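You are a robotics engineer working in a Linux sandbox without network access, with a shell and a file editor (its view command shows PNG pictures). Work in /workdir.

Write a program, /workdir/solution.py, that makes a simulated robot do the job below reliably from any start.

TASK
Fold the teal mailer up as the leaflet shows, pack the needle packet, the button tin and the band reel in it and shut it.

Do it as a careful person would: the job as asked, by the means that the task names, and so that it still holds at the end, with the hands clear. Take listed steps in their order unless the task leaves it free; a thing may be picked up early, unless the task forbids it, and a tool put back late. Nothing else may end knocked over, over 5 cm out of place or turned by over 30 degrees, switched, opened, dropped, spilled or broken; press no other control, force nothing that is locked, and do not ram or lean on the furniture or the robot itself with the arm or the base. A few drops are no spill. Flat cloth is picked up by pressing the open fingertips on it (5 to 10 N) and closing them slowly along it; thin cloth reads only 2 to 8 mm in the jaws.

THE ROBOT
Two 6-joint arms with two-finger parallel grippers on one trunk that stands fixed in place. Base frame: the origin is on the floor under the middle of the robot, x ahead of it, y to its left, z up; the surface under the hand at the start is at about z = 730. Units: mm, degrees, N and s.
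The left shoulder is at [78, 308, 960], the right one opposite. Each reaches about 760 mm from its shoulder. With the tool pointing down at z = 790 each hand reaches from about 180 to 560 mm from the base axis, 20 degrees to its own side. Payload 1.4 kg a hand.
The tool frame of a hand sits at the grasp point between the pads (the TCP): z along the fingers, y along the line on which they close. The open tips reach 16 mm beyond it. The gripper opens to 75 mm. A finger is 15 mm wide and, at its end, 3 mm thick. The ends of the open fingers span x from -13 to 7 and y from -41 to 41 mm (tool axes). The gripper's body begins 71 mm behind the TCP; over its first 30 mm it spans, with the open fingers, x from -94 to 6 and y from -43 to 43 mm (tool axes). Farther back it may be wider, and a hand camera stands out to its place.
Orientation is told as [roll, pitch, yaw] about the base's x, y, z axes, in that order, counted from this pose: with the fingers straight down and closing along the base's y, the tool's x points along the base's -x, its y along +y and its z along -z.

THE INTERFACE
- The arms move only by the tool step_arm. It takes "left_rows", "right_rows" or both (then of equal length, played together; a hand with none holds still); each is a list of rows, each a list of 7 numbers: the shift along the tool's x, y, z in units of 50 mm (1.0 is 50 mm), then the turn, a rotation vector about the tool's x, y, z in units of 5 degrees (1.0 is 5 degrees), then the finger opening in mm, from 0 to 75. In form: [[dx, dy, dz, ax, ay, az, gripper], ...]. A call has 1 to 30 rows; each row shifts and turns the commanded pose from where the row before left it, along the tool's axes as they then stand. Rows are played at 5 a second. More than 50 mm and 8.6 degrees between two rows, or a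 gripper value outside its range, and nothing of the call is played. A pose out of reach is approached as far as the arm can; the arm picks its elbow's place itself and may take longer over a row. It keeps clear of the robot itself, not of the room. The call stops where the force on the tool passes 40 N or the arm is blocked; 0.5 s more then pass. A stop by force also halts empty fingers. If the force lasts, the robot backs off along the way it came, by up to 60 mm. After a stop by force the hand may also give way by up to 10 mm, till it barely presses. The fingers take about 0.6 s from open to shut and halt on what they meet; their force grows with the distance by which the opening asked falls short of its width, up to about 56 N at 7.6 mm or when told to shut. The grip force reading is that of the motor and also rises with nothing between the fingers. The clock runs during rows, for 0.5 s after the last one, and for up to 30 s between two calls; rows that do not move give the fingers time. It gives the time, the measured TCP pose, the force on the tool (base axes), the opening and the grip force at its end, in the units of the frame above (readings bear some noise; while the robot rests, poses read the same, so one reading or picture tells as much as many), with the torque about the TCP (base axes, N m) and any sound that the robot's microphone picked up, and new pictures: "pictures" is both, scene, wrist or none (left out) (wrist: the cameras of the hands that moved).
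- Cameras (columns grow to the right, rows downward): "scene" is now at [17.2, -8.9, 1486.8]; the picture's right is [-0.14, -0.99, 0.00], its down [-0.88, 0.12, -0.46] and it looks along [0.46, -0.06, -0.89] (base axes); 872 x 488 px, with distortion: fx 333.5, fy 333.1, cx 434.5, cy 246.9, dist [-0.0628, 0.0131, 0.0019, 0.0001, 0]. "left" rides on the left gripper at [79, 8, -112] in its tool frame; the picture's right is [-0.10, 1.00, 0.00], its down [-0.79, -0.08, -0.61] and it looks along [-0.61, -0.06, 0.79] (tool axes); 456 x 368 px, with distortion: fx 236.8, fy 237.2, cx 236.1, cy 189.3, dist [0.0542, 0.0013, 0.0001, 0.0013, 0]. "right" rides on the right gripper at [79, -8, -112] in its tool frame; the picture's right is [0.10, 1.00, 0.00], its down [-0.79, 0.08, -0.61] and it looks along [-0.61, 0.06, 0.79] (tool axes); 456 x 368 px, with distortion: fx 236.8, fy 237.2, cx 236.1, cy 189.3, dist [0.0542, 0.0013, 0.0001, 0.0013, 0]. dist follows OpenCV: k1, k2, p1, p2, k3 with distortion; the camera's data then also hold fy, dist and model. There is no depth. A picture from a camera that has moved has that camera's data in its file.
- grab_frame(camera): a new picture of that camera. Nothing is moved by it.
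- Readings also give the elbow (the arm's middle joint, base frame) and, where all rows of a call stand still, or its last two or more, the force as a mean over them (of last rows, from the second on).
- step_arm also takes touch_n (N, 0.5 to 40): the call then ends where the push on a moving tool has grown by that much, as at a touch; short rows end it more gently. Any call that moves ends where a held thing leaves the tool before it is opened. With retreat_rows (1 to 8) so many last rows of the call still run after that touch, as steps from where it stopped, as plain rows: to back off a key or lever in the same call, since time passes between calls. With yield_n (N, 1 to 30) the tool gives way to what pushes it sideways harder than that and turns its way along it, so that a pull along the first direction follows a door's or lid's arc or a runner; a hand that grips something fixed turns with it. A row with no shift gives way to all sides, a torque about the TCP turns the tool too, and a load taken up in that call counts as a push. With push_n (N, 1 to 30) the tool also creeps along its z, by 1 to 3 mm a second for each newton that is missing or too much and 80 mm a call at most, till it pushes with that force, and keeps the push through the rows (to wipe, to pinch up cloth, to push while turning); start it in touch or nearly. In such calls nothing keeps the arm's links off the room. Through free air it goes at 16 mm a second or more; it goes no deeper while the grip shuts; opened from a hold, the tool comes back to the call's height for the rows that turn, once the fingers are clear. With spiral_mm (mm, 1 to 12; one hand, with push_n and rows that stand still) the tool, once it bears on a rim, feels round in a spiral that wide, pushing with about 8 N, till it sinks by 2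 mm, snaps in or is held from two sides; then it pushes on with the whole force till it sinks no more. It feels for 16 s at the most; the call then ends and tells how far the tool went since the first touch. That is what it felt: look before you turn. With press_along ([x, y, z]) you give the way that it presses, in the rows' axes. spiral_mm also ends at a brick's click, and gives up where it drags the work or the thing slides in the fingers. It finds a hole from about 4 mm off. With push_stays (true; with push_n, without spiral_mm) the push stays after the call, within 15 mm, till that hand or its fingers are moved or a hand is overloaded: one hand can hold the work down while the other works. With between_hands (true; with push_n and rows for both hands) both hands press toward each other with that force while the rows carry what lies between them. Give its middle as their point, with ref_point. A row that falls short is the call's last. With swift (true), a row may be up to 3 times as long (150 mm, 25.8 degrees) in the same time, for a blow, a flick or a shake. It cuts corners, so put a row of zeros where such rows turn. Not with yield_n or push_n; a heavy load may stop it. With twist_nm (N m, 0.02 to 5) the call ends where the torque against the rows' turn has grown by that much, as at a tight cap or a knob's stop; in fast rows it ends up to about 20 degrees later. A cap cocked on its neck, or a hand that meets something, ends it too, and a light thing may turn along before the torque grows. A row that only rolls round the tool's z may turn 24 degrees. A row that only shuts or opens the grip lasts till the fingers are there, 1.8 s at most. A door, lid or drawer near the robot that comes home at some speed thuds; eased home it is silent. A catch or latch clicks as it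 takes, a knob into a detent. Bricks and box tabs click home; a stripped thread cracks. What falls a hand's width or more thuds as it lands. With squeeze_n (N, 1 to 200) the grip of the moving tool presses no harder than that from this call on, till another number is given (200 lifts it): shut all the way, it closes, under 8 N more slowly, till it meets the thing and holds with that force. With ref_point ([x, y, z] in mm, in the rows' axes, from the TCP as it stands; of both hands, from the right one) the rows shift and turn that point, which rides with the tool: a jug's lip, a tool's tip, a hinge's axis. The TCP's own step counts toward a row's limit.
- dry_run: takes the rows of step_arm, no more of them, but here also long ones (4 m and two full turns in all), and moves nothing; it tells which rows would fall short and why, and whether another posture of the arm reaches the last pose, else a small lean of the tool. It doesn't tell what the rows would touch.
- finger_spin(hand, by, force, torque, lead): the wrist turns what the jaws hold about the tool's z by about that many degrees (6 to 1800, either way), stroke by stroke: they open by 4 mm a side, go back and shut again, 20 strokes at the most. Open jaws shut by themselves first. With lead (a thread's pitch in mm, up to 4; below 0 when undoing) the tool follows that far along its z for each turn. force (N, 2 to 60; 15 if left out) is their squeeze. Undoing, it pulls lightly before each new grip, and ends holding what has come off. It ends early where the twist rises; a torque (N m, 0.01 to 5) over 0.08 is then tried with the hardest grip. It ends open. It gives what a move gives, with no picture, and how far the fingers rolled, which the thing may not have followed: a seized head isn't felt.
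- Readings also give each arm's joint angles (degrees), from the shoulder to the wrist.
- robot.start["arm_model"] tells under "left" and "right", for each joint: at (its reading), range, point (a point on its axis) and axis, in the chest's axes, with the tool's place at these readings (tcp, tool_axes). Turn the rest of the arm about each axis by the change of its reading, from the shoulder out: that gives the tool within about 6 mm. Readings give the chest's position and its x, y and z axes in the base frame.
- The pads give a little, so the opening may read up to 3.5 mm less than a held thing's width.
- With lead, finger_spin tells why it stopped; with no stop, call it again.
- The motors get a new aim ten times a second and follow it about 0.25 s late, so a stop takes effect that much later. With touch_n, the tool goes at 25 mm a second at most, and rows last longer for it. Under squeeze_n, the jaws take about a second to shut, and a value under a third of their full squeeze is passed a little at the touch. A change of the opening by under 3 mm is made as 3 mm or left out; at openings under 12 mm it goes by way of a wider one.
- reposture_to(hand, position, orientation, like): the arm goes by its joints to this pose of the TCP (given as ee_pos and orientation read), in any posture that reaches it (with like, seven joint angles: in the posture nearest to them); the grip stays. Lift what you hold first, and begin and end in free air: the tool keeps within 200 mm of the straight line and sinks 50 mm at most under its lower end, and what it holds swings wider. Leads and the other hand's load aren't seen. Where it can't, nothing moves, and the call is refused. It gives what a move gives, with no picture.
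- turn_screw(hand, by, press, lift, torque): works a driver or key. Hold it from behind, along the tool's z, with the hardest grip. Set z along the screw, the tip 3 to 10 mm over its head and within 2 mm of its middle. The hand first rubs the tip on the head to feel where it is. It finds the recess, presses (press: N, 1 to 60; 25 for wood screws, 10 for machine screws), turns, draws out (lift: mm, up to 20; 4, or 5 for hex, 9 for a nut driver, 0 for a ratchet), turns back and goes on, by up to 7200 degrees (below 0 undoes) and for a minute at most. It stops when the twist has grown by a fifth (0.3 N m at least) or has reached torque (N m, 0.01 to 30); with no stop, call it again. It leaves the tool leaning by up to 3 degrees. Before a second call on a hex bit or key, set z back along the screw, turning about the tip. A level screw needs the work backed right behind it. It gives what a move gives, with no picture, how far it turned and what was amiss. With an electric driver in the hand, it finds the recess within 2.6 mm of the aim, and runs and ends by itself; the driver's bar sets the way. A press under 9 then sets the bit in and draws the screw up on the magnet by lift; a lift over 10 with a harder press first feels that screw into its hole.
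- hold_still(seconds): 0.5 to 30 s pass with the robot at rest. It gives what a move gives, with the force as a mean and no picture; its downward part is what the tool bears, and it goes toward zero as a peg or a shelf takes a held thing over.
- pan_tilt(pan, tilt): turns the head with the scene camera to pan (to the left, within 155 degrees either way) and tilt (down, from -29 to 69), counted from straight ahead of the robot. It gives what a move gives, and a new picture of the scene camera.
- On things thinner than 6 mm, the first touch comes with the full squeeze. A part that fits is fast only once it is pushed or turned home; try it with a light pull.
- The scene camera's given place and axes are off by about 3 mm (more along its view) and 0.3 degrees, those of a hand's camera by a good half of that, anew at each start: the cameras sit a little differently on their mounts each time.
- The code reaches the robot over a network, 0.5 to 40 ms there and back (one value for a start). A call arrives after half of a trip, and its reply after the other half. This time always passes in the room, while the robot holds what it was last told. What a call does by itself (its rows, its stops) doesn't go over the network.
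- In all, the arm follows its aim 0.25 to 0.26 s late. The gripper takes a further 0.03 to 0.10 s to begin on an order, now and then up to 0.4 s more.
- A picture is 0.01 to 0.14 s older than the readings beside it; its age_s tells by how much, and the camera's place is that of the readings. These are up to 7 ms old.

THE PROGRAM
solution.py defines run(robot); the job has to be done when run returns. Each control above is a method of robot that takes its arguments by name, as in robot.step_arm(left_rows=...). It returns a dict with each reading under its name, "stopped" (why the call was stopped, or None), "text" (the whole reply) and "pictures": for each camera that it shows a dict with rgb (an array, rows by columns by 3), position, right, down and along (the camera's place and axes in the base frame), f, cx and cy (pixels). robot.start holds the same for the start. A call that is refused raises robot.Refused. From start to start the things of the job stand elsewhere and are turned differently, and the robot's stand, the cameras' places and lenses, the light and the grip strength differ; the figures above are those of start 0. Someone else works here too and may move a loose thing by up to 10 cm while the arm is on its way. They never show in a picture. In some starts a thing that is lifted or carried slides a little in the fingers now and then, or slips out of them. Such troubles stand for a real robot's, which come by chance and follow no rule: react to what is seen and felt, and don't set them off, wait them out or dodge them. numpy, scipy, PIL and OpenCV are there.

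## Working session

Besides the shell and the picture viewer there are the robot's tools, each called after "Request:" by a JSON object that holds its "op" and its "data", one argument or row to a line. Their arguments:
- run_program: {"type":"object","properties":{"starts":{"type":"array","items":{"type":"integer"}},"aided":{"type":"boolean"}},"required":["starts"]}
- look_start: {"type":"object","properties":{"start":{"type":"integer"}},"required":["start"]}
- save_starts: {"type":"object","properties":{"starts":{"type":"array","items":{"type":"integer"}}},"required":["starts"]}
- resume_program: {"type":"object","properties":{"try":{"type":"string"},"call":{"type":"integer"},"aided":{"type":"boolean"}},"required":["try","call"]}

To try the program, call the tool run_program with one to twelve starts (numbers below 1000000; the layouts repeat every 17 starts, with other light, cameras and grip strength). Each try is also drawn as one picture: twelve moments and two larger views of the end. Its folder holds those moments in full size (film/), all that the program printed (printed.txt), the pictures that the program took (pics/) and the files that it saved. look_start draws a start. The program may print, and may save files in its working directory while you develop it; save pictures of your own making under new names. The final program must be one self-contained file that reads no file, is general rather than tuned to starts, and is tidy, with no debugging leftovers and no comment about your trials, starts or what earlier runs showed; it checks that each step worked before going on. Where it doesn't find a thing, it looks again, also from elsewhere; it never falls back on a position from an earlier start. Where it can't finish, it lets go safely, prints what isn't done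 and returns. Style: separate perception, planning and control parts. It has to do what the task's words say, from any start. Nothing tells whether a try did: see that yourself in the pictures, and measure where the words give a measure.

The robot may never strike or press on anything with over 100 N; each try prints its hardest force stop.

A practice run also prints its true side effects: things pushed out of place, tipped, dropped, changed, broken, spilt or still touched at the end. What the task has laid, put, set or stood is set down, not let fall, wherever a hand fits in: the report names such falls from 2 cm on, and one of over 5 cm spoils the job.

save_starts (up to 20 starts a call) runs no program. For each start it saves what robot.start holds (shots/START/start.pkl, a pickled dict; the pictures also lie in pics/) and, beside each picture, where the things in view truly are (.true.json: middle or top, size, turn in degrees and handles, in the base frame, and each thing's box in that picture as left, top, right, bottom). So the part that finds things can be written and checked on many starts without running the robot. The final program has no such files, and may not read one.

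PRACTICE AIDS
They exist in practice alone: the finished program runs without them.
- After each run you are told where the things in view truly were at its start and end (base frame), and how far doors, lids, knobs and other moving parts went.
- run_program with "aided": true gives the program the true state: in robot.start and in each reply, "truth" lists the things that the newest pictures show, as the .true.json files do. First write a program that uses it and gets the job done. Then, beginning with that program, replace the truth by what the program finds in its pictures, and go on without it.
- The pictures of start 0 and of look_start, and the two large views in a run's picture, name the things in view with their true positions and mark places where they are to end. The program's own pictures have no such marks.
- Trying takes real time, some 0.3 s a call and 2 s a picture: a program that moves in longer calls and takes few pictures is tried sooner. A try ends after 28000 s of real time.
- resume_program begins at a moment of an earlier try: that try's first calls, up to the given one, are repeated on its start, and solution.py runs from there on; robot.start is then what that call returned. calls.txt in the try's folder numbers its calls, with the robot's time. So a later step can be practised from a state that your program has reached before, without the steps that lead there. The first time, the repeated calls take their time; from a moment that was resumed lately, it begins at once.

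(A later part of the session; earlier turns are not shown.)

Request:
{"op": "run_program", "data": {
  "starts": [0],
  "aided": true
}}

```text
start 0: the program ran to its end; ended at 30 s after 19 calls; force stops 0; side effects: none; picture: runs/003_start0/film.png
truly, at the start (base frame, mm): teal mailer middle [361.0, -40.0, 731.0], turned -114.0 degrees; needle packet middle [279.0, -385.0, 738.0], turned 75.0 degrees; teal mailer inside top [364.0, -41.0, 733.0], turned -114.0 degrees; button tin middle [325.0, 289.0, 738.0], turned -62.0 degrees; band reel middle [420.0, -286.0, 738.0], turned 69.0 degrees; wing nut middle [335.0, 466.0, 739.0], turned 16.0 degrees; wing nut middle [335.0, 524.0, 739.0], turned 4.0 degrees; heddle block middle [425.0, 565.0, 751.0], turned -84.0 degrees; frame riser middle [265.0, 466.0, 737.0], turned 90.0 degrees; frame riser middle [265.0, 524.0, 737.0], turned 90.0 degrees; wing nut middle [335.0, 582.0, 739.0], turned -8.0 degrees; frame riser middle [265.0, 582.0, 737.0], turned 90.0 degrees; heddle block middle [425.0, 630.0, 751.0], turned -96.0 degrees; wound shuttle middle [510.0, 555.0, 739.0], turned -93.0 degrees; teal mailer right inner wall middle [280.0, -216.0, 731.0], turned to 0.0 degrees (shut 90.0, open 0.0); teal mailer right wall top middle [295.0, -185.0, 731.0], turned to 0.0 degrees (shut 90.0, open 0.0)
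truly, at the end (base frame, mm): teal mailer middle [361.0, -40.0, 731.0], turned -114.0 degrees; needle packet middle [279.0, -385.0, 738.0], turned 75.0 degrees; teal mailer inside top [364.0, -41.0, 733.0], turned -114.0 degrees; button tin middle [325.0, 289.0, 738.0], turned -62.0 degrees; band reel middle [420.0, -286.0, 738.0], turned 69.0 degrees; teal mailer left wall top middle [427.0, 106.0, 731.0], turned to 0.0 degrees (shut 90.0, open 0.0); teal mailer left inner wall middle [441.0, 137.0, 731.0], turned to 0.0 degrees (shut 90.0, open 0.0); teal mailer back wall middle [439.0, -75.0, 731.0], turned to -0.0 degrees (shut 90.0, open 0.0); teal mailer left outer wall middle [412.0, 74.0, 731.0], turned to -0.0 degrees (shut 90.0, open 0.0); teal mailer right back ear middle [390.0, -178.0, 731.0], turned to 0.0 degrees (shut 90.0, open 0.0); teal mailer left front ear middle [331.0, 99.0, 731.0], turned to -0.0 degrees (shut 90.0, open 0.0); teal mailer right outer wall middle [309.0, -153.0, 731.0], turned to -0.0 degrees (shut 90.0, open 0.0); teal mailer lid middle [515.0, -110.0, 731.0], turned to -0.0 degrees (shut 90.0, open 0.0); teal mailer right lid wing middle [472.0, -205.0, 731.0], turned to 0.0 degrees (shut 90.0, open 0.0); teal mailer left back ear middle [484.0, 29.0, 731.0], turned to 0.0 degrees (shut 90.0, open 0.0); teal mailer right wall top middle [295.0, -185.0, 731.0], turned to 0.0 degrees (shut 90.0, open 0.0)
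truly, parts that move: teal mailer right inner wall turns from 90 (shut) to 0 (open) degrees: 0 at the start, 0 to 0 on the way, 0 at the end; teal mailer right wall top turns from 90 (shut) to 0 (open) degrees: 0 at the start, 0 to 0 on the way, 0 at the end; teal mailer right back ear turns from 90 (shut) to 0 (open) degrees: 0 at the start, 0 to 0 on the way, 0 at the end; teal mailer right outer wall turns from 90 (shut) to 0 (open) degrees: -0 at the start, -0 to -0 on the way, -0 at the end; teal mailer right lid wing turns from 90 (shut) to 0 (open) degrees: 0 at the start, 0 to 0 on the way, 0 at the end; teal mailer right front ear turns from 90 (shut) to 0 (open) degrees: -0 at the start, -0 to -0 on the way, -0 at the end; teal mailer back wall turns from 90 (shut) to 0 (open) degrees: -0 at the start, -0 to -0 on the way, -0 at the end; teal mailer lid turns from 90 (shut) to 0 (open) degrees: -0 at the start, -0 to -0 on the way, -0 at the end
'axis': [-0.41, -0.91, 0.0], 'pivot': [562.0, -131.0, 731.0], 'now': -0.0, 'shut_open': [90.0, 0.0]}, {'name': 'mailer leaflet', 'centre': [779.0, -90.0, 863.0], 'size': [420.0, 193.0, 265.0], 'yaw': -89.0, 'tilt': 0, 'foot_top_z': [730.0, 995.0]}, {'name': 'teal mailer lid', 'centre': [515.0, -110.0, 731.0], 'moves': 'turns', 'axis': [-0.41, -0.91, 0.0], 'pivot': [467.0, -88.0, 731.0], 'now': -0.0, 'shut_open': [90.0, 0.0]}, {'name': 'teal mailer left lid wing', 'centre': [559.0, -14.0, 731.0], 'handles': [[578.0, 3.0, 731.0]], 'moves': 'turns', 'axis': [0.91, -0.41, 0.0], 'pivot': [547.0, -34.0, 731.0], 'now': 0.0, 'shut_open': [90.0, 0.0]}, {'name': 'wing nut', 'centre': [335.0, 466.0, 739.0], 'size': [33.0, 15.0, 18.0], 'yaw': 16.0, 'tilt': 0, 'foot_top_z': [730.0, 748.0]}, {'name': 'wing nut', 'centre': [335.0, 524.0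, 739.0], 'size': [33.0, 15.0, 18.0], 'yaw': 4.0, 'tilt': 0, 'foot_top_z': [730.0, 748.0]}, {'name': 'teal mailer right lid wing', 'centre': [472.0, -205.0, 731.0], 'handles': [[472.0, -231.0, 731.0]], 'moves': 'turns', 'axis': [-0.91, 0.41, 0.0], 'pivot': [480.0, -184.0, 731.0], 'now': 0.0, 'shut_open': [90.0, 0.0]}, {'name': 'teal mailer back wall', 'centre': [439.0, -75.0, 731.0], 'moves': 'turns', 'axis': [-0.41, -0.91, 0.0], 'pivot': [410.0, -62.0, 731.0], 'now': -0.0, 'shut_open': [90.0, 0.0]}, {'name': 'teal mailer left back ear', 'centre': [484.0, 29.0, 731.0], 'handles': [[488.0, 47.0, 731.0]], 'moves': 'turns', 'axis': [0.91, -0.41, 0.0], 'pivot': [476.0, 7.0, 731.0], 'now': 0.0, 'shut_open': [90.0, 0.0]}, {'name': 'heddle block', 'centre': [425.0, 565.0, 751.0], 'size': [22.0, 50.0, 42.0], 'yaw': -84.0, 'tilt': 0, 'foot_top_z': [730.0, 772.0]}, {'name': 'frame riser', 'centre': [265.0, 466.0, 737.0], 'size': [24.0, 23.0, 14.0], 'yaw': 90.0, 'tilt': 0, 'foot_top_z': [730.0, 744.0]}], 'pictures': {}}
cmd [ 400. -100.  900.] [0, 0, 0]
19.6 right [400.4, -100.4, 895.4] [-0.5, 0.1, 0.2] [5.6, 2.3, 0.2] 75.1 [27.6, 38.5, 0.0, 72.4, 69.5, 90.4, 27.4] None 272.47
cmd [400. 120. 900.] [0, 0, 0]
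22.9 left [398.2, 119.0, 901.3] [-0.3, -0.1, 0.0] [-5.8, 1.4, -0.3] 75.1 [25.3, 35.2, 0.0, 76.4, 68.2, 89.8, 25.2] None 274.93
cmd [400. 120. 900.] [0, 0, -90]
27.0 left [401.1, 121.0, 895.7] [-0.4, 0.2, -89.5] [2.9, -1.5, -0.1] 0.0 [33.1, 32.6, 0.0, 81.8, 66.1, 90.0, -56.3] None 277.75
cmd [ 400. -100.  900.] [0, 0, 90]
30.0 right [398.7, -100.2, 895.5] [0.3, 0.7, 56.2] [-0.1, -0.1, 0.3] 0.0 [33.0, 39.0, 0.0, 71.7, 70.1, 89.9, -23.2] None 280.37
```

```bash
cd /workdir; cut -c1-400 runs/003_start0/printed.txt; cat runs/003_start0/calls.txt | cut -c1-200; ls runs/003_start0 runs/003_start0/*/
```

```text
/workdir/runs/003_start0 True ['Refused', 'start']
0.7 right [292.2, -264.7, 1030.0] [0.4, -0.2, 0.0] [0.1, -0.2, 0.7] 75.1 [7.0, 2.1, 0.0, 91.1, 86.6, 89.6, 7.0] None 260.18
1.5 right [292.2, -264.7, 1030.0] [0.4, -0.2, 0.0] [0.0, 0.1, 0.4] 75.1 [7.0, 2.1, 0.0, 91.1, 86.6, 89.6, 7.0] None 260.66
2.2 right [292.2, -264.7, 1030.0] [0.4, -0.2, 0.0] [0.8, 1.1, -0.2] 75.1 [7.0, 2.1, 0.0, 91.1, 86.6, 89.6, 7.0] None 261.15
time: 2.2
left_ee_pos: [370.4, 455.1, 941.7]
left_orientation: [0.7, -0.3, 0.2]
left_wrist_force: [-0.2, -0.4, 0.8]
left_mean force: [0.01, -0.12, 0.24]
left_moment: [0.0, 0.01, -0.03]
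left_opening: 75.1
left_grasp_force: 0.1
left_joint angles: [-23.4, 25.3, 0.0, 82.2, 72.0, 90.6, -23.2]
left_elbow: [181.9, 352.9, 1198.8]
right_ee_pos: [292.2, -264.7, 1030.0]
right_orientation: [0.4, -0.2, 0.0]
right_wrist_force: [0.8, 1.1, -0.2]
right_mean force: [-0.09, 0.03, 0.08]
right_moment: [0.0, -0.01, 0.02]
right_opening: 75.1
right_grasp_force: 0.1
right_joint angles: [7.0, 2.1, 0.0, 91.1, 86.6, 89.6, 7.0]
right_elbow: [89.1, -295.9, 1223.7]
right joints allow a turn about the tool's z of: [110.0, -130.0]
chest position: [0.1, -0.0, 959.9]
chest axes: [[1.0, 0.0, 0.0], [0.0, 1.0, 0.0], [0.0, 0.0, 1.0]]
head pan, tilt: [-8.0, 62.4]
dict_keys(['stopped', 'text', 'time', 'left_ee_pos', 'left_orientation', 'left_wrist_force', 'left_mean force', 'left_moment', 'left_opening', 'left_grasp_force', 'left_joint angles', 'left_elbow', 'right_ee_pos', 'right_orientation', 'right_wrist_force', 'right_mean force', 'right_moment', 'right_opening', 'right_grasp_force', 'right_joint angles', 'right_elbow', "right joints allow a turn about 
cmd [ 350. -200.  900.] [0, 0, 0]
4.1 right [349.9, -200.6, 902.3] [0.2, -0.5, 0.1] [-0.9, -1.4, 0.3] 75.1 [16.5, 18.4, 0.0, 101.0, 60.1, 89.9, 16.4] None 262.41
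4.8 right [349.7, -200.3, 902.3] [0.2, -0.5, 0.1] [-0.5, -1.3, -0.4] 75.1 [16.6, 18.4, 0.0, 100.9, 60.2, 89.9, 16.5] None 262.74
5.5 right [349.7, -200.3, 902.3] [0.2, -0.5, 0.1] [-1.6, -0.9, -0.5] 75.1 [16.6, 18.4, 0.0, 100.9, 60.2, 89.9, 16.5] None 263.09
cmd [ 350. -200.  800.] [0, 0, 0]
6.8 right [354.3, -197.9, 804.1] [0.3, -0.8, 0.1] [0.9, -0.5, 1.8] 75.1 [16.8, 28.3, 0.0, 111.2, 39.6, 89.9, 16.7] None 264.11
cmd [ 350. -200.  900.] [0, 0, 0]
8.1 right [348.4, -200.2, 894.3] [-0.2, 0.9, 0.1] [0.9, -0.5, -1.1] 75.1 [16.6, 19.9, 0.0, 100.9, 60.1, 89.9, 16.6] None 264.73
cmd [ 350. -100.  900.] [0, 0, 0]
9.4 right [349.6, -100.4, 901.9] [0.5, -0.2, 0.2] [-3.4, -1.4, -1.1] 75.1 [30.8, 27.1, 0.0, 88.7, 63.8, 89.7, 30.6] None 265.35
cmd [ 350. -200.  900.] [0, 0, 0]
10.8 right [351.3, -197.2, 896.9] [0.0, 0.6, 0.0] [2.9, 1.1, 0.9] 75.1 [17.0, 20.2, 0.0, 100.0, 60.4, 89.9, 17.0] None 265.95
cmd [ 450. -200.  900.] [0, 0, 0]
12.1 right [449.1, -199.8, 903.2] [0.1, -0.4, 0.0] [-6.7, -1.0, -0.9] 75.1 [13.0, 40.3, 0.0, 67.4, 71.8, 90.0, 13.0] None 266.95
cmd [ 350. -200.  900.] [0, 0, 0]
13.4 right [353.2, -199.3, 898.9] [-0.1, 0.6, 0.1] [4.5, 0.9, 0.4] 75.1 [16.6, 20.4, 0.0, 99.2, 61.1, 89.9, 16.5] None 267.58
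cmd [ 600. -100.  930.] [0, -35, 0]
16.1 right [598.1, -101.2, 936.0] [0.6, -35.3, -0.5] [-7.9, -3.8, -1.7] 75.1 [22.5, 51.6, 0.0, 44.2, 50.9, 102.5, 19.0] None 270.57
time: 16.1
left_ee_pos: [370.4, 455.1, 941.7]
left_orientation: [0.7, -0.3, 0.2]
left_wrist_force: [0.5, 1.2, 0.7]
left_moment: [0.0, 0.0, -0.02]
left_opening: 75.1
left_grasp_force: 0.2
left_joint angles: [-23.4, 25.3, 0.0, 82.2, 72.0, 90.6, -23.2]
left_elbow: [181.9, 352.9, 1198.8]
right_ee_pos: [598.1, -101.2, 936.0]
right_orientation: [0.6, -35.3, -0.5]
right_wrist_force: [-7.9, -3.8, -1.7]
right_moment: [0.04, -0.06, -0.02]
right_opening: 75.1
right_grasp_force: 0.1
right_joint angles: [22.5, 51.6, 0.0, 44.2, 50.9, 102.5, 19.0]
right_elbow: [270.0, -213.0, 1124.0]
right joints allow a turn about the tool's z of: [100.0, -140.0]
chest position: [0.1, -0.0, 959.9]
chest axes: [[1.0, 0.0, 0.0], [0.0, 1.0, 0.0], [0.0, 0.0, 1.0]]
head pan, tilt: [-8.0, 62.4]
[{'name': 'teal mailer', 'centre': [361.0, -40.0, 731.0], 'size': [186.0, 108.0, 3.0], 'yaw': -114.0, 'tilt': 0, 'foot_top_z': [730.0, 733.0]}, {'name': 'needle packet', 'centre': [279.0, -385.0, 738.0], 'size': [75.0, 36.0, 16.0], 'yaw': 75.0, 'tilt': 0, 'foot_top_z': [730.0, 746.0]}, {'name': 'teal mailer inside', 'top': [364.0, -41.0, 733.0], 'size': [142.0, 81.0], 'yaw': -114.0}, {'name': 'but
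cmd [ 620. -100.  860.] [0, -35, 0]
17.2 right [618.8, -95.4, 868.8] [0.5, -35.4, -0.4] [-2.1, -0.4, 0.6] 75.1 [22.2, 58.7, 0.0, 46.4, 41.5, 102.5, 18.7] None 271.4
{'stopped': None, 'text': 'right hand would fall short: row 1 (row 1: the arm is stretched; short by 438.0 mm and 0.0 degrees; no clear posture reaches the last pose from here)', 'right hand would fall short': 'row 1 (row 1: the arm is stretched; short by 438.0 mm and 0.0 degrees; no clear posture reaches the last pose from here)', 'truth': [{'name': 'teal mailer', 'centre': [361.0, -40.0, 731.0],
cmd [ 400. -100.  900.] [0, 0, 0]
19.6 right [400.4, -100.4, 895.4] [-0.5, 0.1, 0.2] [5.6, 2.3, 0.2] 75.1 [27.6, 38.5, 0.0, 72.4, 69.5, 90.4, 27.4] None 272.47
cmd [400. 120. 900.] [0, 0, 0]
22.9 left [398.2, 119.0, 901.3] [-0.3, -0.1, 0.0] [-5.8, 1.4, -0.3] 75.1 [25.3, 35.2, 0.0, 76.4, 68.2, 89.8, 25.2] None 274.93
cmd [400. 120. 900.] [0, 0, -90]
27.0 left [401.1, 121.0, 895.7] [-0.4, 0.2, -89.5] [2.9, -1.5, -0.1] 0.0 [33.1, 32.6, 0.0, 81.8, 66.1, 90.0, -56.3] None 277.75
cmd [ 400. -100.  900.] [0, 0, 90]
30.0 right [398.7, -100.2, 895.5] [0.3, 0.7, 56.2] [-0.1, -0.1, 0.3] 0.0 [33.0, 39.0, 0.0, 71.7, 70.1, 89.9, -23.2] None 280.37
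1 0.7 s step_arm
2 1.5 s step_arm
3 2.2 s step_arm
4 4.1 s step_arm
5 4.8 s step_arm
6 5.5 s step_arm
7 6.8 s step_arm
8 8.1 s step_arm
9 9.4 s step_arm
10 10.8 s step_arm
11 12.1 s step_arm
12 13.4 s step_arm
13 16.1 s step_arm
14 17.2 s step_arm
15 17.3 s dry_run
16 19.6 s step_arm
17 22.9 s step_arm
18 27.0 s step_arm
19 30.0 s step_arm
runs/003_start0:
calls.txt
film
film.png
pics
printed.txt
solution.py

runs/003_start0/film/:
00_0s.png
01_6s.png
02_6s.png
03_11s.png
04_16s.png
05_16s.png
06_23s.png
07_23s.png
08_27s.png
09_30s.png
10_30s.png
11_30s.png

runs/003_start0/pics/:
000_left.json
000_left.png
000_right.json
000_right.png
000_scene.json
000_scene.png
015_right.json
015_right.png
015_scene.json
015_scene.png
016_right.json
016_right.png
019_left.json
019_left.png
019_scene.json
019_scene.png
020_left.json
020_left.png
020_scene.json
020_scene.png
021_right.json
021_right.png
021_scene.json
021_scene.png
```

View /workdir/runs/003_start0/film.png

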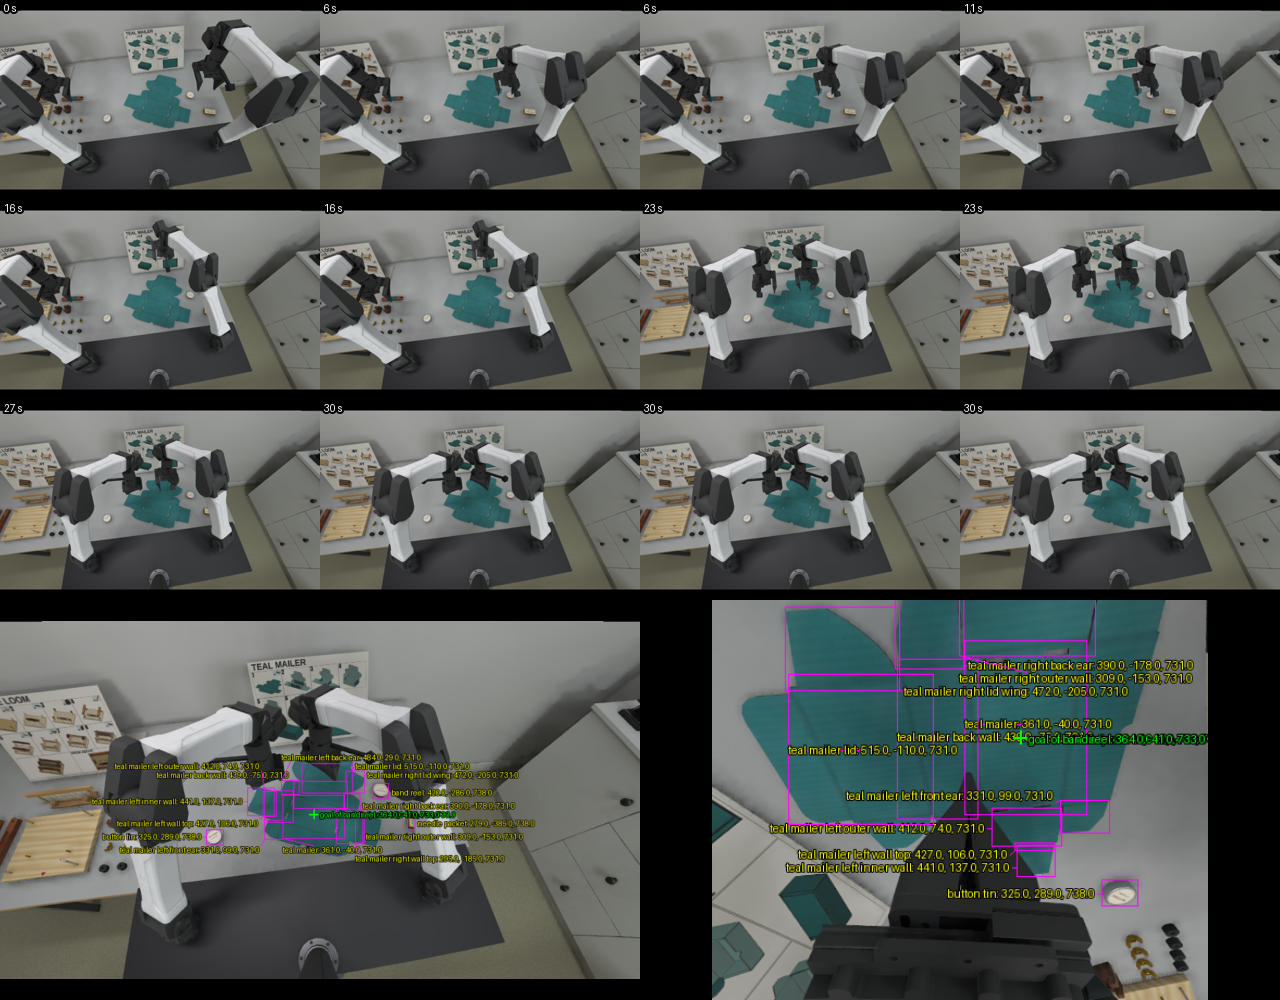

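```bash
cd /workdir; python3 -c "
from PIL import Image
P='runs/003_start0/pics/'
W=Image.new('RGB',(1824,736))
W.paste(Image.open(P+'015_right.png').rotate(180).resize((912,736),Image.LANCZOS),(0,0))
W.paste(Image.open(P+'016_right.png').rotate(180).resize((912,736),Image.LANCZOS),(912,0))
W.save('/tmp/a.png')
W=Image.new('RGB',(1800,700))
for k,n in enumerate(['019','020']):
    W.paste(Image.open(P+n+'_scene.png').crop((260,90,560,323)).point(lambda v:255*(v/255)**0.6).resize((900,700),Image.LANCZOS),(900*k,0))
W.save('/tmp/b.png')
"
```

```text
(no output)
```

View /tmp/a.png

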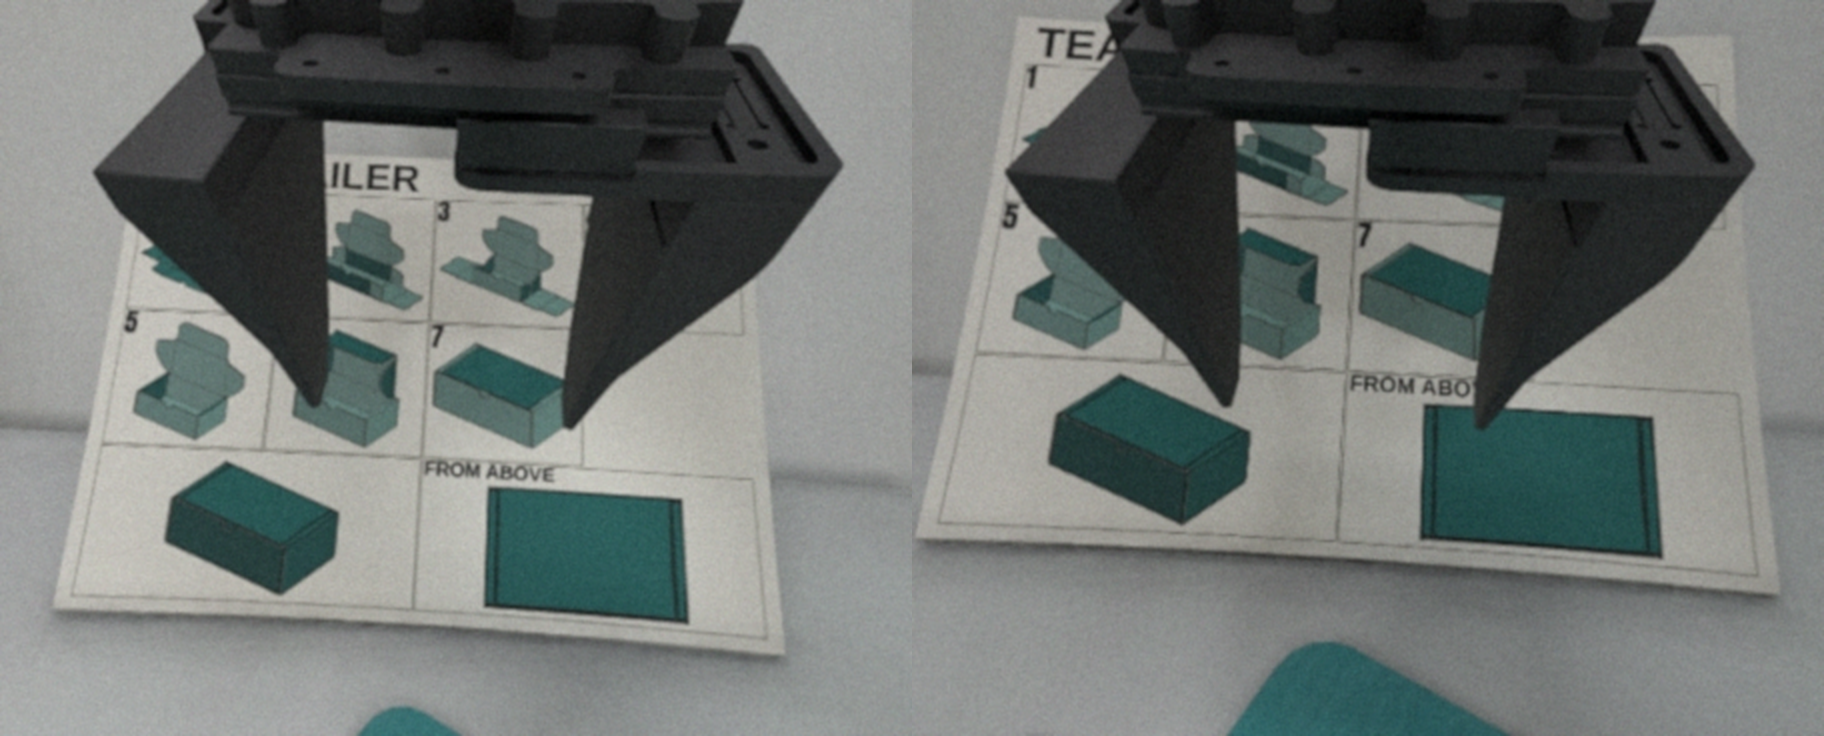

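View /tmp/b.png

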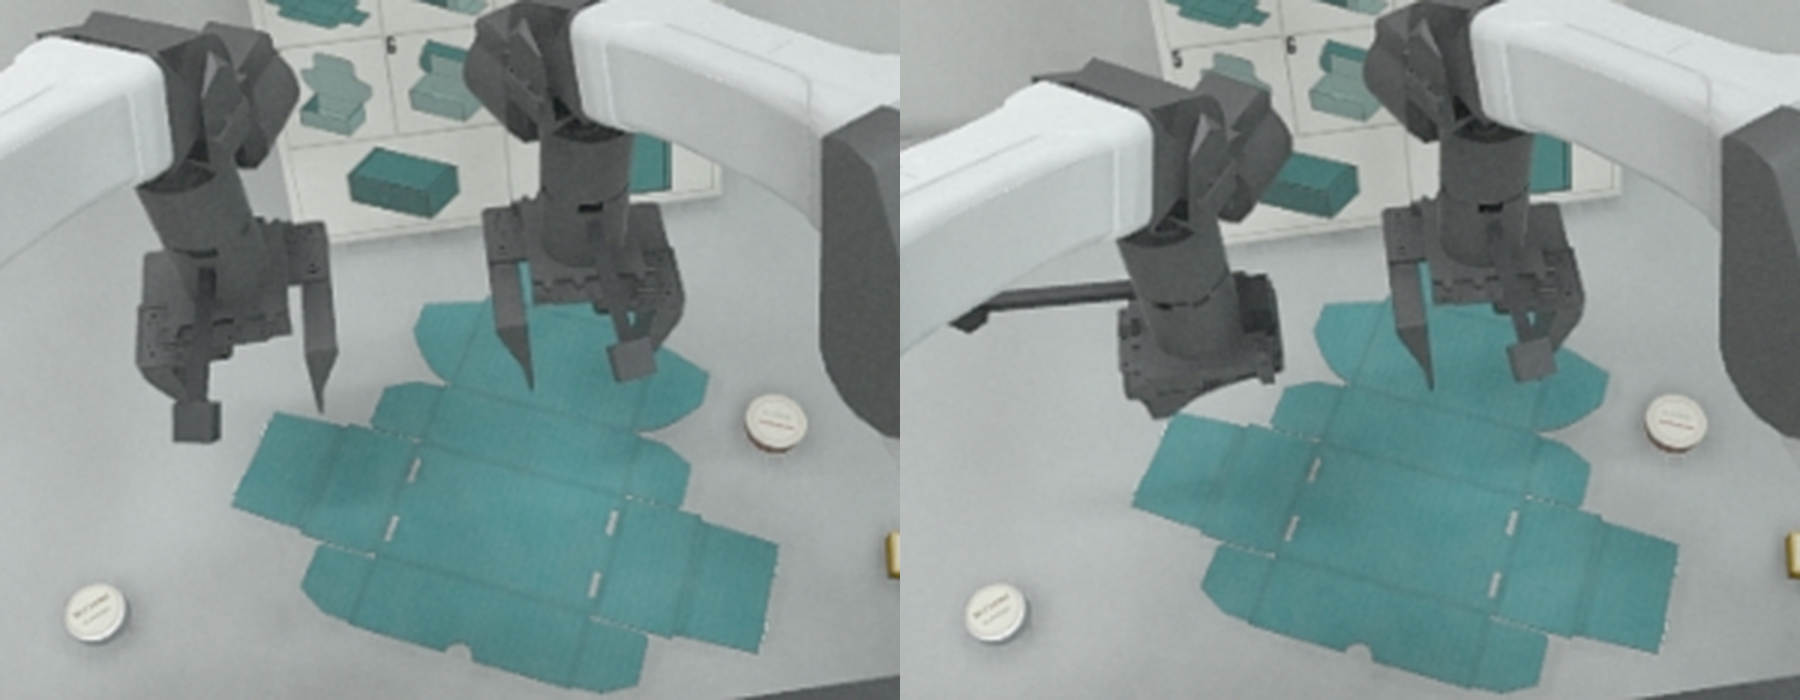

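```bash
cd /workdir; cat > dev/lib.py <<'E'
import numpy as np, pickle, cv2, time
from scipy.spatial.transform import Rotation as Rot
np.set_printoptions(precision=1,suppress=True,linewidth=200)
R0=np.diag([-1.,1,-1])
def Rof(o): return Rot.from_euler('xyz',o,degrees=True).as_matrix()@R0
def rpy(R): return Rot.from_matrix(R@R0).as_euler('xyz',degrees=True)
def rv2R(v): return Rot.from_rotvec(np.asarray(v,float),degrees=True).as_matrix()
def R2rv(R): return Rot.from_matrix(R).as_rotvec(degrees=True)
def Rz(a): return rv2R([0,0,a])
def unit(v): v=np.asarray(v,float); return v/np.linalg.norm(v)
def frame(z,x):
    z=unit(z); x=np.asarray(x,float); x=unit(x-z*(x@z)); return np.stack([x,np.cross(z,x),z],1)
J=[0,1,3,4,5,6]
class Kin:
    def __init__(s,start,h):
        m=start['arm_model'][h]; c=np.array([0,0,960.])
        s.at=np.array(m['at'])[J]; s.rng=np.array(m['range'])[J]; s.pt=np.array(m['point'])[J]+c
        s.ax=np.array([unit(a) for a in np.array(m['axis'])[J]])
        s.tcp=np.array(m['tcp'])+c; s.R=Rot.from_matrix(np.array(m['tool_axes']).T).as_matrix()
    def chain(s,q):
        R=np.eye(3);t=np.zeros(3);P=[];A=[]
        for i in range(6):
            P.append(R@s.pt[i]+t);A.append(R@s.ax[i])
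            Q=cv2.Rodrigues(s.ax[i]*np.radians(q[i]-s.at[i]))[0]
            t=t+R@(s.pt[i]-Q@s.pt[i]); R=R@Q
        return R@s.tcp+t,R@s.R,np.array(P),np.array(A)
    def fk(s,q): return s.chain(q)[:2]
    def jac(s,q):
        p,R,P,A=s.chain(q); return np.vstack([np.cross(A,p-P).T*np.pi/180,A.T])
    def ik(s,p,R,q0=None,clip=True):
        q=np.array(s.at if q0 is None else q0,float)
        for it in range(60):
            p1,R1,P,A=s.chain(q); Jm=np.vstack([np.cross(A,p1-P).T*np.pi/180,A.T*3])
            e=np.r_[p-p1,3*R2rv(R@R1.T)]
            if np.abs(e).max()<0.02: break
            d=np.linalg.solve(Jm.T@Jm+1e-3*np.eye(6),Jm.T@e); d*=min(1,20/np.abs(d).max()); q+=d
            if clip: q=np.clip(q,s.rng[:,0],s.rng[:,1])
        return q,np.linalg.norm(e)
def rows_between(p,R,q,S,g,n):
    rv=R2rv(R.T@S)
    return [[*((R@rv2R(rv*i/n)).T@(q-p)/n/50),*(rv/n/5),g] for i in range(n)]
class Bot:
    def __init__(s,robot,cmd=None):
        s.rb=robot; s.r=robot.start; s.log=[]
        s.cmd=cmd or {h:s.pose(h) for h in ('left','right')}
        s.g={h:float(np.clip(s.r[h+'_opening'],0,75)) for h in ('left','right')}
        s.n=0
    def pose(s,h): return np.array(s.r[h+'_ee_pos']),Rof(s.r[h+'_orientation'])
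    def q(s,h): return np.array(s.r[h+'_joint angles'])[J]
    def rec(s,r,tag=''):
        s.r=r; s.n+=1; s.log.append(dict(r=r,cmd=dict(s.cmd),tag=tag))
        if r.get('stopped'): print('   STOP',r['stopped'])
        for k in r:
            if 'sound' in k or 'heard' in k or 'short' in k: print('   NOTE',k,r[k])
    def path(s,paths,step=25,ang=5,tag='',**k):
        rows={}
        for h,W in paths.items():
            p,R=s.cmd[h]; rows[h]=[]
            for w in W:
                q,S=np.array(w[0],float),w[1]; g=w[2] if len(w)>2 and w[2] is not None else s.g[h]
                n=int(max(1,np.ceil(np.linalg.norm(q-p)/step-1e-6),np.ceil(np.linalg.norm(R2rv(R.T@S))/ang-1e-6)))
                rows[h]+=rows_between(p,R,q,S,g,n); p,R=q,S; s.g[h]=g
            s.cmd[h]=(p,R)
        N=max(map(len,rows.values()))
        for h in rows: rows[h]+=[[0]*6+[s.g[h]]]*(N-len(rows[h]))
        pic=k.pop('pictures',None)
        for i in range(0,N,30):
            kk=dict(k)
            if pic and i+30>=N: kk['pictures']=pic
            r=s.rb.step_arm(**{h+'_rows':[[float(x) for x in w] for w in rows[h][i:i+30]] for h in rows},**kk); s.rec(r,tag)
            if r['stopped']:
                for h in rows: s.cmd[h]=s.pose(h)
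                break
        return r
    def go(s,h,p,R=None,g=None,**k):
        return s.path({h:[(p,s.cmd[h][1] if R is None else R,g)]},**k)
    def show(s,h,tag=''):
        p,R=s.pose(h); c,C=s.cmd[h]
        print(f'#{s.n} {s.r["time"]:.1f} {tag} {h} p',p,'p-cmd',p-c,'rot',R2rv(R@C.T),'F',s.r[h+'_wrist_force'],'open',s.r[h+'_opening'],'q',s.q(h))
    def grab(s,cam):
        r=s.rb.grab_frame(camera=cam); s.n+=1; s.log.append(dict(r=r,cmd=dict(s.cmd),tag='grab',state=s.r)); return r
    def save(s,name='log.pkl'): pickle.dump(dict(start=s.rb.start,log=s.log),open(name,'wb'))
def angles(r):
    return {t['name'][12:]:t['now'] for t in r.get('truth',[]) if 'now' in t and 'mailer' in t['name']}
def mailer(r):
    for t in r.get('truth',[]):
        if t['name']=='teal mailer': return t
E
cat > solution.py <<'E'
import sys; sys.path.insert(0,'/workdir/dev')
from lib import *
def run(robot):
    b=Bot(robot); m=mailer(robot.start); c=np.array(m['centre']); M=Rz(m['yaw'])
    rng=np.random.default_rng(1)
    park={'left':[250,380,950],'right':[250,-380,950]}
    b.path({h:[(park[h],R0)] for h in park})
    b.grab('scene')
    for h,sg in (('right',-1),('left',1)):
        K=Kin(robot.start,h); k=0
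        while k<30:
            az=-sg*45+rng.uniform(-45,45); tilt=rng.uniform(-5,45); roll=rng.uniform(-50,50)
            R=Rz(az)@rv2R([0,-tilt,0])@R0@Rz(roll)
            p=c+M@np.array([rng.uniform(-110,110),rng.uniform(-70,130),rng.uniform(60,170)])
            q,e=K.ik(p,R)
            if e>1 or (q<K.rng[:,0]+8).any() or (q>K.rng[:,1]-8).any(): continue
            k+=1
            b.go(h,p,R,step=35,ang=8); b.show(h)
            b.go(h,p,R,pictures='wrist',tag=h)
        b.go(h,park[h],R0)
    b.save()
E
```

```text
(no output)
```

Request:
{"op": "run_program", "data": {
  "starts": [14,31],
  "aided": true
}}

```text
start 14: the program ran to its end; ended at 163 s after 124 calls; force stops 0; side effects: none; picture: runs/004_start14/film.png
truly, at the start (base frame, mm): teal mailer middle [373.0, -12.0, 731.0], turned -94.0 degrees; needle packet middle [395.0, -305.0, 738.0], turned -67.0 degrees; teal mailer inside top [377.0, -13.0, 733.0], turned -94.0 degrees; button tin middle [302.0, 300.0, 738.0], turned -44.0 degrees; band reel middle [483.0, -226.0, 738.0], turned -127.0 degrees; teal mailer left front ear middle [298.0, 108.0, 731.0], turned to -0.0 degrees (shut 90.0, open 0.0); teal mailer left outer wall middle [382.0, 112.0, 731.0], turned to -0.0 degrees (shut 90.0, open 0.0); teal mailer front wall middle [288.0, -6.0, 731.0], turned to 0.0 degrees (shut 90.0, open 0.0); teal mailer left wall top middle [385.0, 147.0, 731.0], turned to 0.0 degrees (shut 90.0, open 0.0); teal mailer left inner wall middle [388.0, 181.0, 731.0], turned to 0.0 degrees (shut 90.0, open 0.0); teal mailer left back ear middle [465.0, 95.0, 731.0], turned to 0.0 degrees (shut 90.0, open 0.0); teal mailer back wall middle [458.0, -19.0, 731.0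], turned to -0.0 degrees (shut 90.0, open 0.0); teal mailer right front ear middle [280.0, -119.0, 731.0], turned to -0.0 degrees (shut 90.0, open 0.0); teal mailer right outer wall middle [363.0, -137.0, 731.0], turned to -0.0 degrees (shut 90.0, open 0.0); teal mailer left lid wing middle [550.0, 79.0, 731.0], turned to 0.0 degrees (shut 90.0, open 0.0); teal mailer lid middle [542.0, -26.0, 731.0], turned to -0.0 degrees (shut 90.0, open 0.0)
truly, at the end (base frame, mm): teal mailer middle [373.0, -12.0, 731.0], turned -94.0 degrees; needle packet middle [395.0, -305.0, 738.0], turned -67.0 degrees; teal mailer inside top [377.0, -13.0, 733.0], turned -94.0 degrees; button tin middle [302.0, 300.0, 738.0], turned -44.0 degrees; band reel middle [483.0, -226.0, 738.0], turned -127.0 degrees; teal mailer right inner wall middle [357.0, -206.0, 731.0], turned to 0.0 degrees (shut 90.0, open 0.0); frame riser middle [315.0, 616.0, 737.0], turned 90.0 degrees; teal mailer right wall top middle [360.0, -172.0, 731.0], turned to 0.0 degrees (shut 90.0, open 0.0); teal mailer left inner wall middle [388.0, 181.0, 731.0], turned to 0.0 degrees (shut 90.0, open 0.0); teal mailer right front ear middle [280.0, -119.0, 731.0], turned to -0.0 degrees (shut 90.0, open 0.0); teal mailer left wall top middle [385.0, 147.0, 731.0], turned to 0.0 degrees (shut 90.0, open 0.0); teal mailer right outer wall middle [363.0, -137.0, 731.0], turned to -0.0 degrees (shut 90.0, open 0.0); teal mailer left front ear middle [298.0, 108.0, 731.0], turned to -0.0 degrees (shut 90.0, open 0.0); frame riser middle [315.0, 674.0, 737.0], turned 90.0 degrees; teal mailer left outer wall middle [382.0, 112.0, 731.0], turned to -0.0 degrees (shut 90.0, open 0.0); teal mailer right back ear middle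 [448.0, -132.0, 731.0], turned to 0.0 degrees (shut 90.0, open 0.0)
truly, parts that move: teal mailer left front ear turns from 90 (shut) to 0 (open) degrees: -0 at the start, -0 to -0 on the way, -0 at the end; teal mailer left outer wall turns from 90 (shut) to 0 (open) degrees: -0 at the start, -0 to -0 on the way, -0 at the end; teal mailer front wall turns from 90 (shut) to 0 (open) degrees: 0 at the start, 0 to 0 on the way, 0 at the end; teal mailer left wall top turns from 90 (shut) to 0 (open) degrees: 0 at the start, 0 to 0 on the way, 0 at the end; teal mailer left inner wall turns from 90 (shut) to 0 (open) degrees: 0 at the start, 0 to 0 on the way, 0 at the end; teal mailer left back ear turns from 90 (shut) to 0 (open) degrees: 0 at the start, 0 to 0 on the way, 0 at the end; teal mailer back wall turns from 90 (shut) to 0 (open) degrees: -0 at the start, -0 to -0 on the way, -0 at the end; teal mailer right front ear turns from 90 (shut) to 0 (open) degrees: -0 at the start, -0 to -0 on the way, -0 at the end
01.6] p-cmd [1.9 0.1 1.8] rot [ 0.  -0.4  0.7] F [-1.4, 1.9, 0.9] open 75.0 q [ 42.1  34.7 101.8  45.1  90.8 -28.3]
#92 121.8  left p [362.   40.  878.8] p-cmd [-1.2 -0.  -2.9] rot [0.3 0.3 0.4] F [2.0, -3.5, -0.7] open 75.0 q [ 41.9  17.8 108.4  32.2  80.9 -52. ]
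#94 123.8  left p [399.5 -17.2 853.7] p-cmd [1.1 1.5 3.2] rot [-0.5 -0.4  0.1] F [-4.0, 3.2, -0.3] open 75.0 q [ 44.3  50.4  60.2  62.4  86.5 -27.1]
#96 126.0  left p [ 400.7 -101.5  817.5] p-cmd [ 1.1  3.4 -6.9] rot [0.9 0.5 0.3] F [3.3, -2.8, -0.3] open 75.0 q [45.4 46.6 80.1 23.  76.6  0.8]
#98 127.9  left p [401.8 -43.1 799.7] p-cmd [ 1.1 -2.   4.6] rot [-0.8 -0.3 -0. ] F [-0.4, 1.3, 0.1] open 75.0 q [ 43.2  48.5  77.1  36.9  79.8 -17.2]
#100 129.7  left p [375.2 -39.2 858. ] p-cmd [-2.   2.3 -7.3] rot [0.4 0.8 0.4] F [1.7, -0.7, -0.9] open 75.0 q [ 46.   42.2  74.   49.7  81.5 -21.9]
#102 131.6  left p [330.2   6.9 892.6] p-cmd [ 1.5 -0.2 -4.6] rot [-0.4  0.3  0.5] F [2.6, -3.7, 0.2] open 75.0 q [ 48.   27.5  89.4  51.3  84.6 -27. ]
#104 134.6  left p [ 457.7 -112.4  900.9] p-cmd [-0.7  3.7  2.2] rot [-0.  -0.   0.2] F [-3.5, 4.7, -0.9] open 75.0 q [ 47.2  47.2  61.   36.7 101.6  30.2]
#106 137.2  left p [354.2 -33.4 799.3] p-cmd [ 2.9  2.2 -2.8] rot [0.3 0.2 0.8] F [2.7, -3.7, -0.8] open 75.0 q [ 46.9  40.9  90.8  31.4  82.3 -12. ]
#108 139.2  left p [ 377.4 -117.   827.1] p-cmd [0.7 2.8 3.1] rot [-0.2 -0.1 -0.2] F [-0.9, 1.3, 0.8] open 75.0 q [52.1 46.9 75.3 30.6 92.1 15.8]
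#110 141.7  left p [494.6  26.  902.4] p-cmd [-0.8 -0.5  5.6] rot [-0.2 -0.6 -0.2] F [-6.3, 3.7, -1.2] open 75.0 q [30.8 49.  52.5 60.1 94.3 35.8]
#112 144.5  left p [372.2  51.6 845.4] p-cmd [ 0.4  1.1 -5.2] rot [0.5 0.6 0.4] F [3.1, -3.4, -0.3] open 75.0 q [ 40.4  34.9  89.1  47.9  91.4 -12.2]
#114 147.1  left p [430.7  55.7 799. ] p-cmd [ 0.  -1.   3.8] rot [ 0.  -0.2  0.3] F [-1.9, 1.7, 1.0] open 75.0 q [ 37.2  40.2  92.5  35.2  86.6 -63.4]
#116 150.6  left p [362.  -56.5 848.9] p-cmd [0.5 0.6 1.4] rot [-0.4 -0.2 -0.2] F [-0.1, 1.8, 0.3] open 75.0 q [49.2 41.  78.3 44.3 95.7 27.9]
#118 153.2  left p [363.9  63.8 832.6] p-cmd [ 0.4 -0.3 -4.6] rot [0.5 0.2 0.4] F [3.6, -3.2, -0.3] open 75.0 q [ 38.3  28.4 102.6  36.5  83.5 -30.5]
#120 155.7  left p [474.3 -32.2 815.2] p-cmd [-1.5  0.8  2.5] rot [-0. -0.  0.] F [-3.5, 2.4, 0.4] open 75.0 q [ 38.9  43.7  87.   14.6  85.1 -21.3]
#122 157.9  left p [419.2 -26.8 808.2] p-cmd [2.4 0.6 2.7] rot [-0.1 -0.5 -0.1] F [-4.3, 3.5, -0.5] open 75.0 q [39.5 54.8 63.1 50.6 80.7 -4.1]

start 31: the program ran to its end; ended at 165 s after 124 calls; force stops 0; side effects: none; picture: runs/004_start31/film.png
truly, at the start (base frame, mm): teal mailer middle [373.0, -12.0, 731.0], turned -94.0 degrees; needle packet middle [395.0, -305.0, 738.0], turned -67.0 degrees; teal mailer inside top [377.0, -13.0, 733.0], turned -94.0 degrees; button tin middle [302.0, 300.0, 738.0], turned -44.0 degrees; band reel middle [483.0, -226.0, 738.0], turned -127.0 degrees; teal mailer left front ear middle [298.0, 108.0, 731.0], turned to -0.0 degrees (shut 90.0, open 0.0); teal mailer left outer wall middle [382.0, 112.0, 731.0], turned to -0.0 degrees (shut 90.0, open 0.0); teal mailer front wall middle [288.0, -6.0, 731.0], turned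 to 0.0 degrees (shut 90.0, open 0.0); teal mailer left wall top middle [385.0, 147.0, 731.0], turned to 0.0 degrees (shut 90.0, open 0.0); teal mailer left inner wall middle [388.0, 181.0, 731.0], turned to 0.0 degrees (shut 90.0, open 0.0); teal mailer right inner wall middle [357.0, -206.0, 731.0], turned to 0.0 degrees (shut 90.0, open 0.0); teal mailer left back ear middle [465.0, 95.0, 731.0], turned to 0.0 degrees (shut 90.0, open 0.0); teal mailer right wall top middle [360.0, -172.0, 731.0], turned to 0.0 degrees (shut 90.0, open 0.0); teal mailer right outer wall middle [363.0, -137.0, 731.0], turned to -0.0 degrees (shut 90.0, open 0.0); teal mailer back wall middle [458.0, -19.0, 731.0], turned to -0.0 degrees (shut 90.0, open 0.0); teal mailer right front ear middle [280.0, -119.0, 731.0], turned to -0.0 degrees (shut 90.0, open 0.0)
truly, at the end (base frame, mm): teal mailer middle [373.0, -12.0, 731.0], turned -94.0 degrees; needle packet middle [395.0, -305.0, 738.0], turned -67.0 degrees; teal mailer inside top [377.0, -13.0, 733.0], turned -94.0 degrees; button tin middle [302.0, 300.0, 738.0], turned -44.0 degrees; band reel middle [483.0, -226.0, 738.0], turned -127.0 degrees; teal mailer right inner wall middle [357.0, -206.0, 731.0], turned to 0.0 degrees (shut 90.0, open 0.0); frame riser middle [315.0, 616.0, 737.0], turned 90.0 degrees; teal mailer right wall top middle [360.0, -172.0, 731.0], turned to 0.0 degrees (shut 90.0, open 0.0); teal mailer left inner wall middle [388.0, 181.0, 731.0], turned to 0.0 degrees (shut 90.0, open 0.0); teal mailer right front ear middle [280.0, -119.0, 731.0], turned to -0.0 degrees (shut 90.0, open 0.0); teal mailer left wall top middle [385.0, 147.0, 731.0], turned to 0.0 degrees (shut 90.0, open 0.0);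 teal mailer right outer wall middle [363.0, -137.0, 731.0], turned to -0.0 degrees (shut 90.0, open 0.0); teal mailer left front ear middle [298.0, 108.0, 731.0], turned to -0.0 degrees (shut 90.0, open 0.0); frame riser middle [315.0, 674.0, 737.0], turned 90.0 degrees; teal mailer left outer wall middle [382.0, 112.0, 731.0], turned to -0.0 degrees (shut 90.0, open 0.0); teal mailer right back ear middle [448.0, -132.0, 731.0], turned to 0.0 degrees (shut 90.0, open 0.0)
truly, parts that move: teal mailer left front ear turns from 90 (shut) to 0 (open) degrees: -0 at the start, -0 to -0 on the way, -0 at the end; teal mailer left outer wall turns from 90 (shut) to 0 (open) degrees: -0 at the start, -0 to -0 on the way, -0 at the end; teal mailer front wall turns from 90 (shut) to 0 (open) degrees: 0 at the start, 0 to 0 on the way, 0 at the end; teal mailer left wall top turns from 90 (shut) to 0 (open) degrees: 0 at the start, 0 to 0 on the way, 0 at the end; teal mailer left inner wall turns from 90 (shut) to 0 (open) degrees: 0 at the start, 0 to 0 on the way, 0 at the end; teal mailer right inner wall turns from 90 (shut) to 0 (open) degrees: 0 at the start, 0 to 0 on the way, 0 at the end; teal mailer left back ear turns from 90 (shut) to 0 (open) degrees: 0 at the start, 0 to 0 on the way, 0 at the end; teal mailer right wall top turns from 90 (shut) to 0 (open) degrees: 0 at the start, 0 to 0 on the way, 0 at the end
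.5] p-cmd [ 4.2 -1.1  4.7] rot [-0.8 -0.8  0.6] F [1.0, -0.8, 0.9] open 75.0 q [ 41.8  34.2 101.7  45.   90.5 -28.6]
#92 123.6  left p [363.1  42.  879.1] p-cmd [-0.1  2.  -2.6] rot [0.5 0.4 0.1] F [-0.7, -0.2, -0.2] open 75.0 q [ 41.5  17.8 108.2  32.6  80.6 -52.7]
#94 125.7  left p [399.3 -16.4 854.5] p-cmd [0.9 2.3 4. ] rot [-0.4 -0.   0.2] F [-5.2, 5.1, -0.8] open 75.0 q [ 44.1  50.7  59.5  63.2  86.3 -27.2]
#96 128.0  left p [ 401.2 -101.6  817.7] p-cmd [ 1.6  3.3 -6.7] rot [0.9 0.6 0.3] F [3.0, -2.7, 0.2] open 75.0 q [45.3 46.6 79.9 23.2 76.5  0.8]
#98 129.8  left p [400.5 -42.1 799.5] p-cmd [-0.2 -1.   4.4] rot [-0.6 -0.2  0.4] F [-1.5, 1.2, 0.2] open 75.0 q [ 43.2  48.5  77.1  37.2  80.  -16.9]
#100 131.7  left p [377.6 -39.6 858.2] p-cmd [ 0.4  1.9 -7.1] rot [0.2 0.8 0.5] F [-0.9, 0.1, -0.8] open 75.0 q [ 45.8  42.4  73.6  49.6  81.4 -22. ]
#102 133.7  left p [329.9   6.8 894.4] p-cmd [ 1.2 -0.3 -2.8] rot [-0.1  0.5  0.5] F [-1.2, 1.8, -0.6] open 75.0 q [ 48.   27.7  88.6  52.3  84.7 -26.9]
#104 136.8  left p [ 458.7 -112.2  903. ] p-cmd [0.3 3.9 4.3] rot [-0.  -0.  -0.1] F [-0.8, 1.3, 1.1] open 75.0 q [ 47.1  47.4  60.1  37.4 101.4  29.9]
#106 139.4  left p [353.6 -33.1 796.7] p-cmd [ 2.3  2.5 -5.4] rot [0.3 0.3 0.7] F [2.6, -2.0, -0.8] open 75.0 q [ 46.9  41.1  90.9  31.2  82.3 -12. ]
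#108 141.5  left p [ 378.4 -118.4  828.2] p-cmd [1.7 1.4 4.2] rot [-0.5  0.1 -0.1] F [-2.6, 4.0, 0.4] open 75.0 q [52.  47.1 74.8 30.9 91.8 16.1]
#110 143.9  left p [495.4  25.8 900.3] p-cmd [-0.  -0.7  3.5] rot [-0.4 -0.2 -0.3] F [-6.5, 4.1, -0.8] open 75.0 q [30.7 49.6 52.  60.2 94.  35.7]
#112 146.8  left p [372.6  52.5 846.1] p-cmd [ 0.8  2.  -4.5] rot [0.4 0.7 0.4] F [0.6, -0.5, 0.3] open 75.0 q [ 40.2  34.8  89.   48.1  91.2 -12.4]
#114 149.5  left p [432.2  55.2 800.2] p-cmd [ 1.5 -1.5  5. ] rot [-0.2 -0.3  0.2] F [-1.5, 1.1, 1.1] open 75.0 q [ 37.1  40.1  92.4  35.1  86.5 -63.8]
#116 153.0  left p [363.  -56.5 850.7] p-cmd [1.5 0.6 3.2] rot [-0.5 -0.1 -0.3] F [-2.6, 3.3, -0.3] open 75.0 q [49.1 41.1 77.8 44.7 95.5 27.8]
#118 155.6  left p [364.4  63.7 833.6] p-cmd [ 0.9 -0.4 -3.6] rot [0.5 0.2 0.2] F [1.7, -1.0, -1.1] open 75.0 q [ 38.3  28.3 102.5  36.7  83.5 -30.6]
#120 157.9  left p [475.2 -31.1 815.6] p-cmd [-0.6  1.9  2.9] rot [ 0.   0.4 -0.1] F [-3.6, 4.7, 0.8] open 75.0 q [ 38.6  43.8  86.5  15.2  84.6 -21.5]
#122 160.0  left p [419.3 -25.7 809.5] p-cmd [2.5 1.7 4. ] rot [ 0.  -0.7  0.1] F [-5.5, 4.2, 0.2] open 75.0 q [39.4 54.3 63.7 50.3 80.9 -3.9]
```

```bash
cd /workdir; ls -la --time-style=full-iso runs/*/ | grep -E "runs|log.pkl|solution"
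```

```text
runs/002_start14/:
runs/003_start0/:
-rw-r--r-- 1 agent agent   2054 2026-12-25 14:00:58.892794202 +0000 solution.py
runs/004_start14/:
-rw-r--r-- 1 agent agent 34444993 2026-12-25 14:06:00.569374818 +0000 log.pkl
-rw-r--r-- 1 agent agent      908 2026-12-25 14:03:50.904379854 +0000 solution.py
runs/004_start31/:
-rw-r--r-- 1 agent agent 34445435 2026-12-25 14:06:00.077374797 +0000 log.pkl
-rw-r--r-- 1 agent agent      908 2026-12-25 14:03:51.772351155 +0000 solution.py
```

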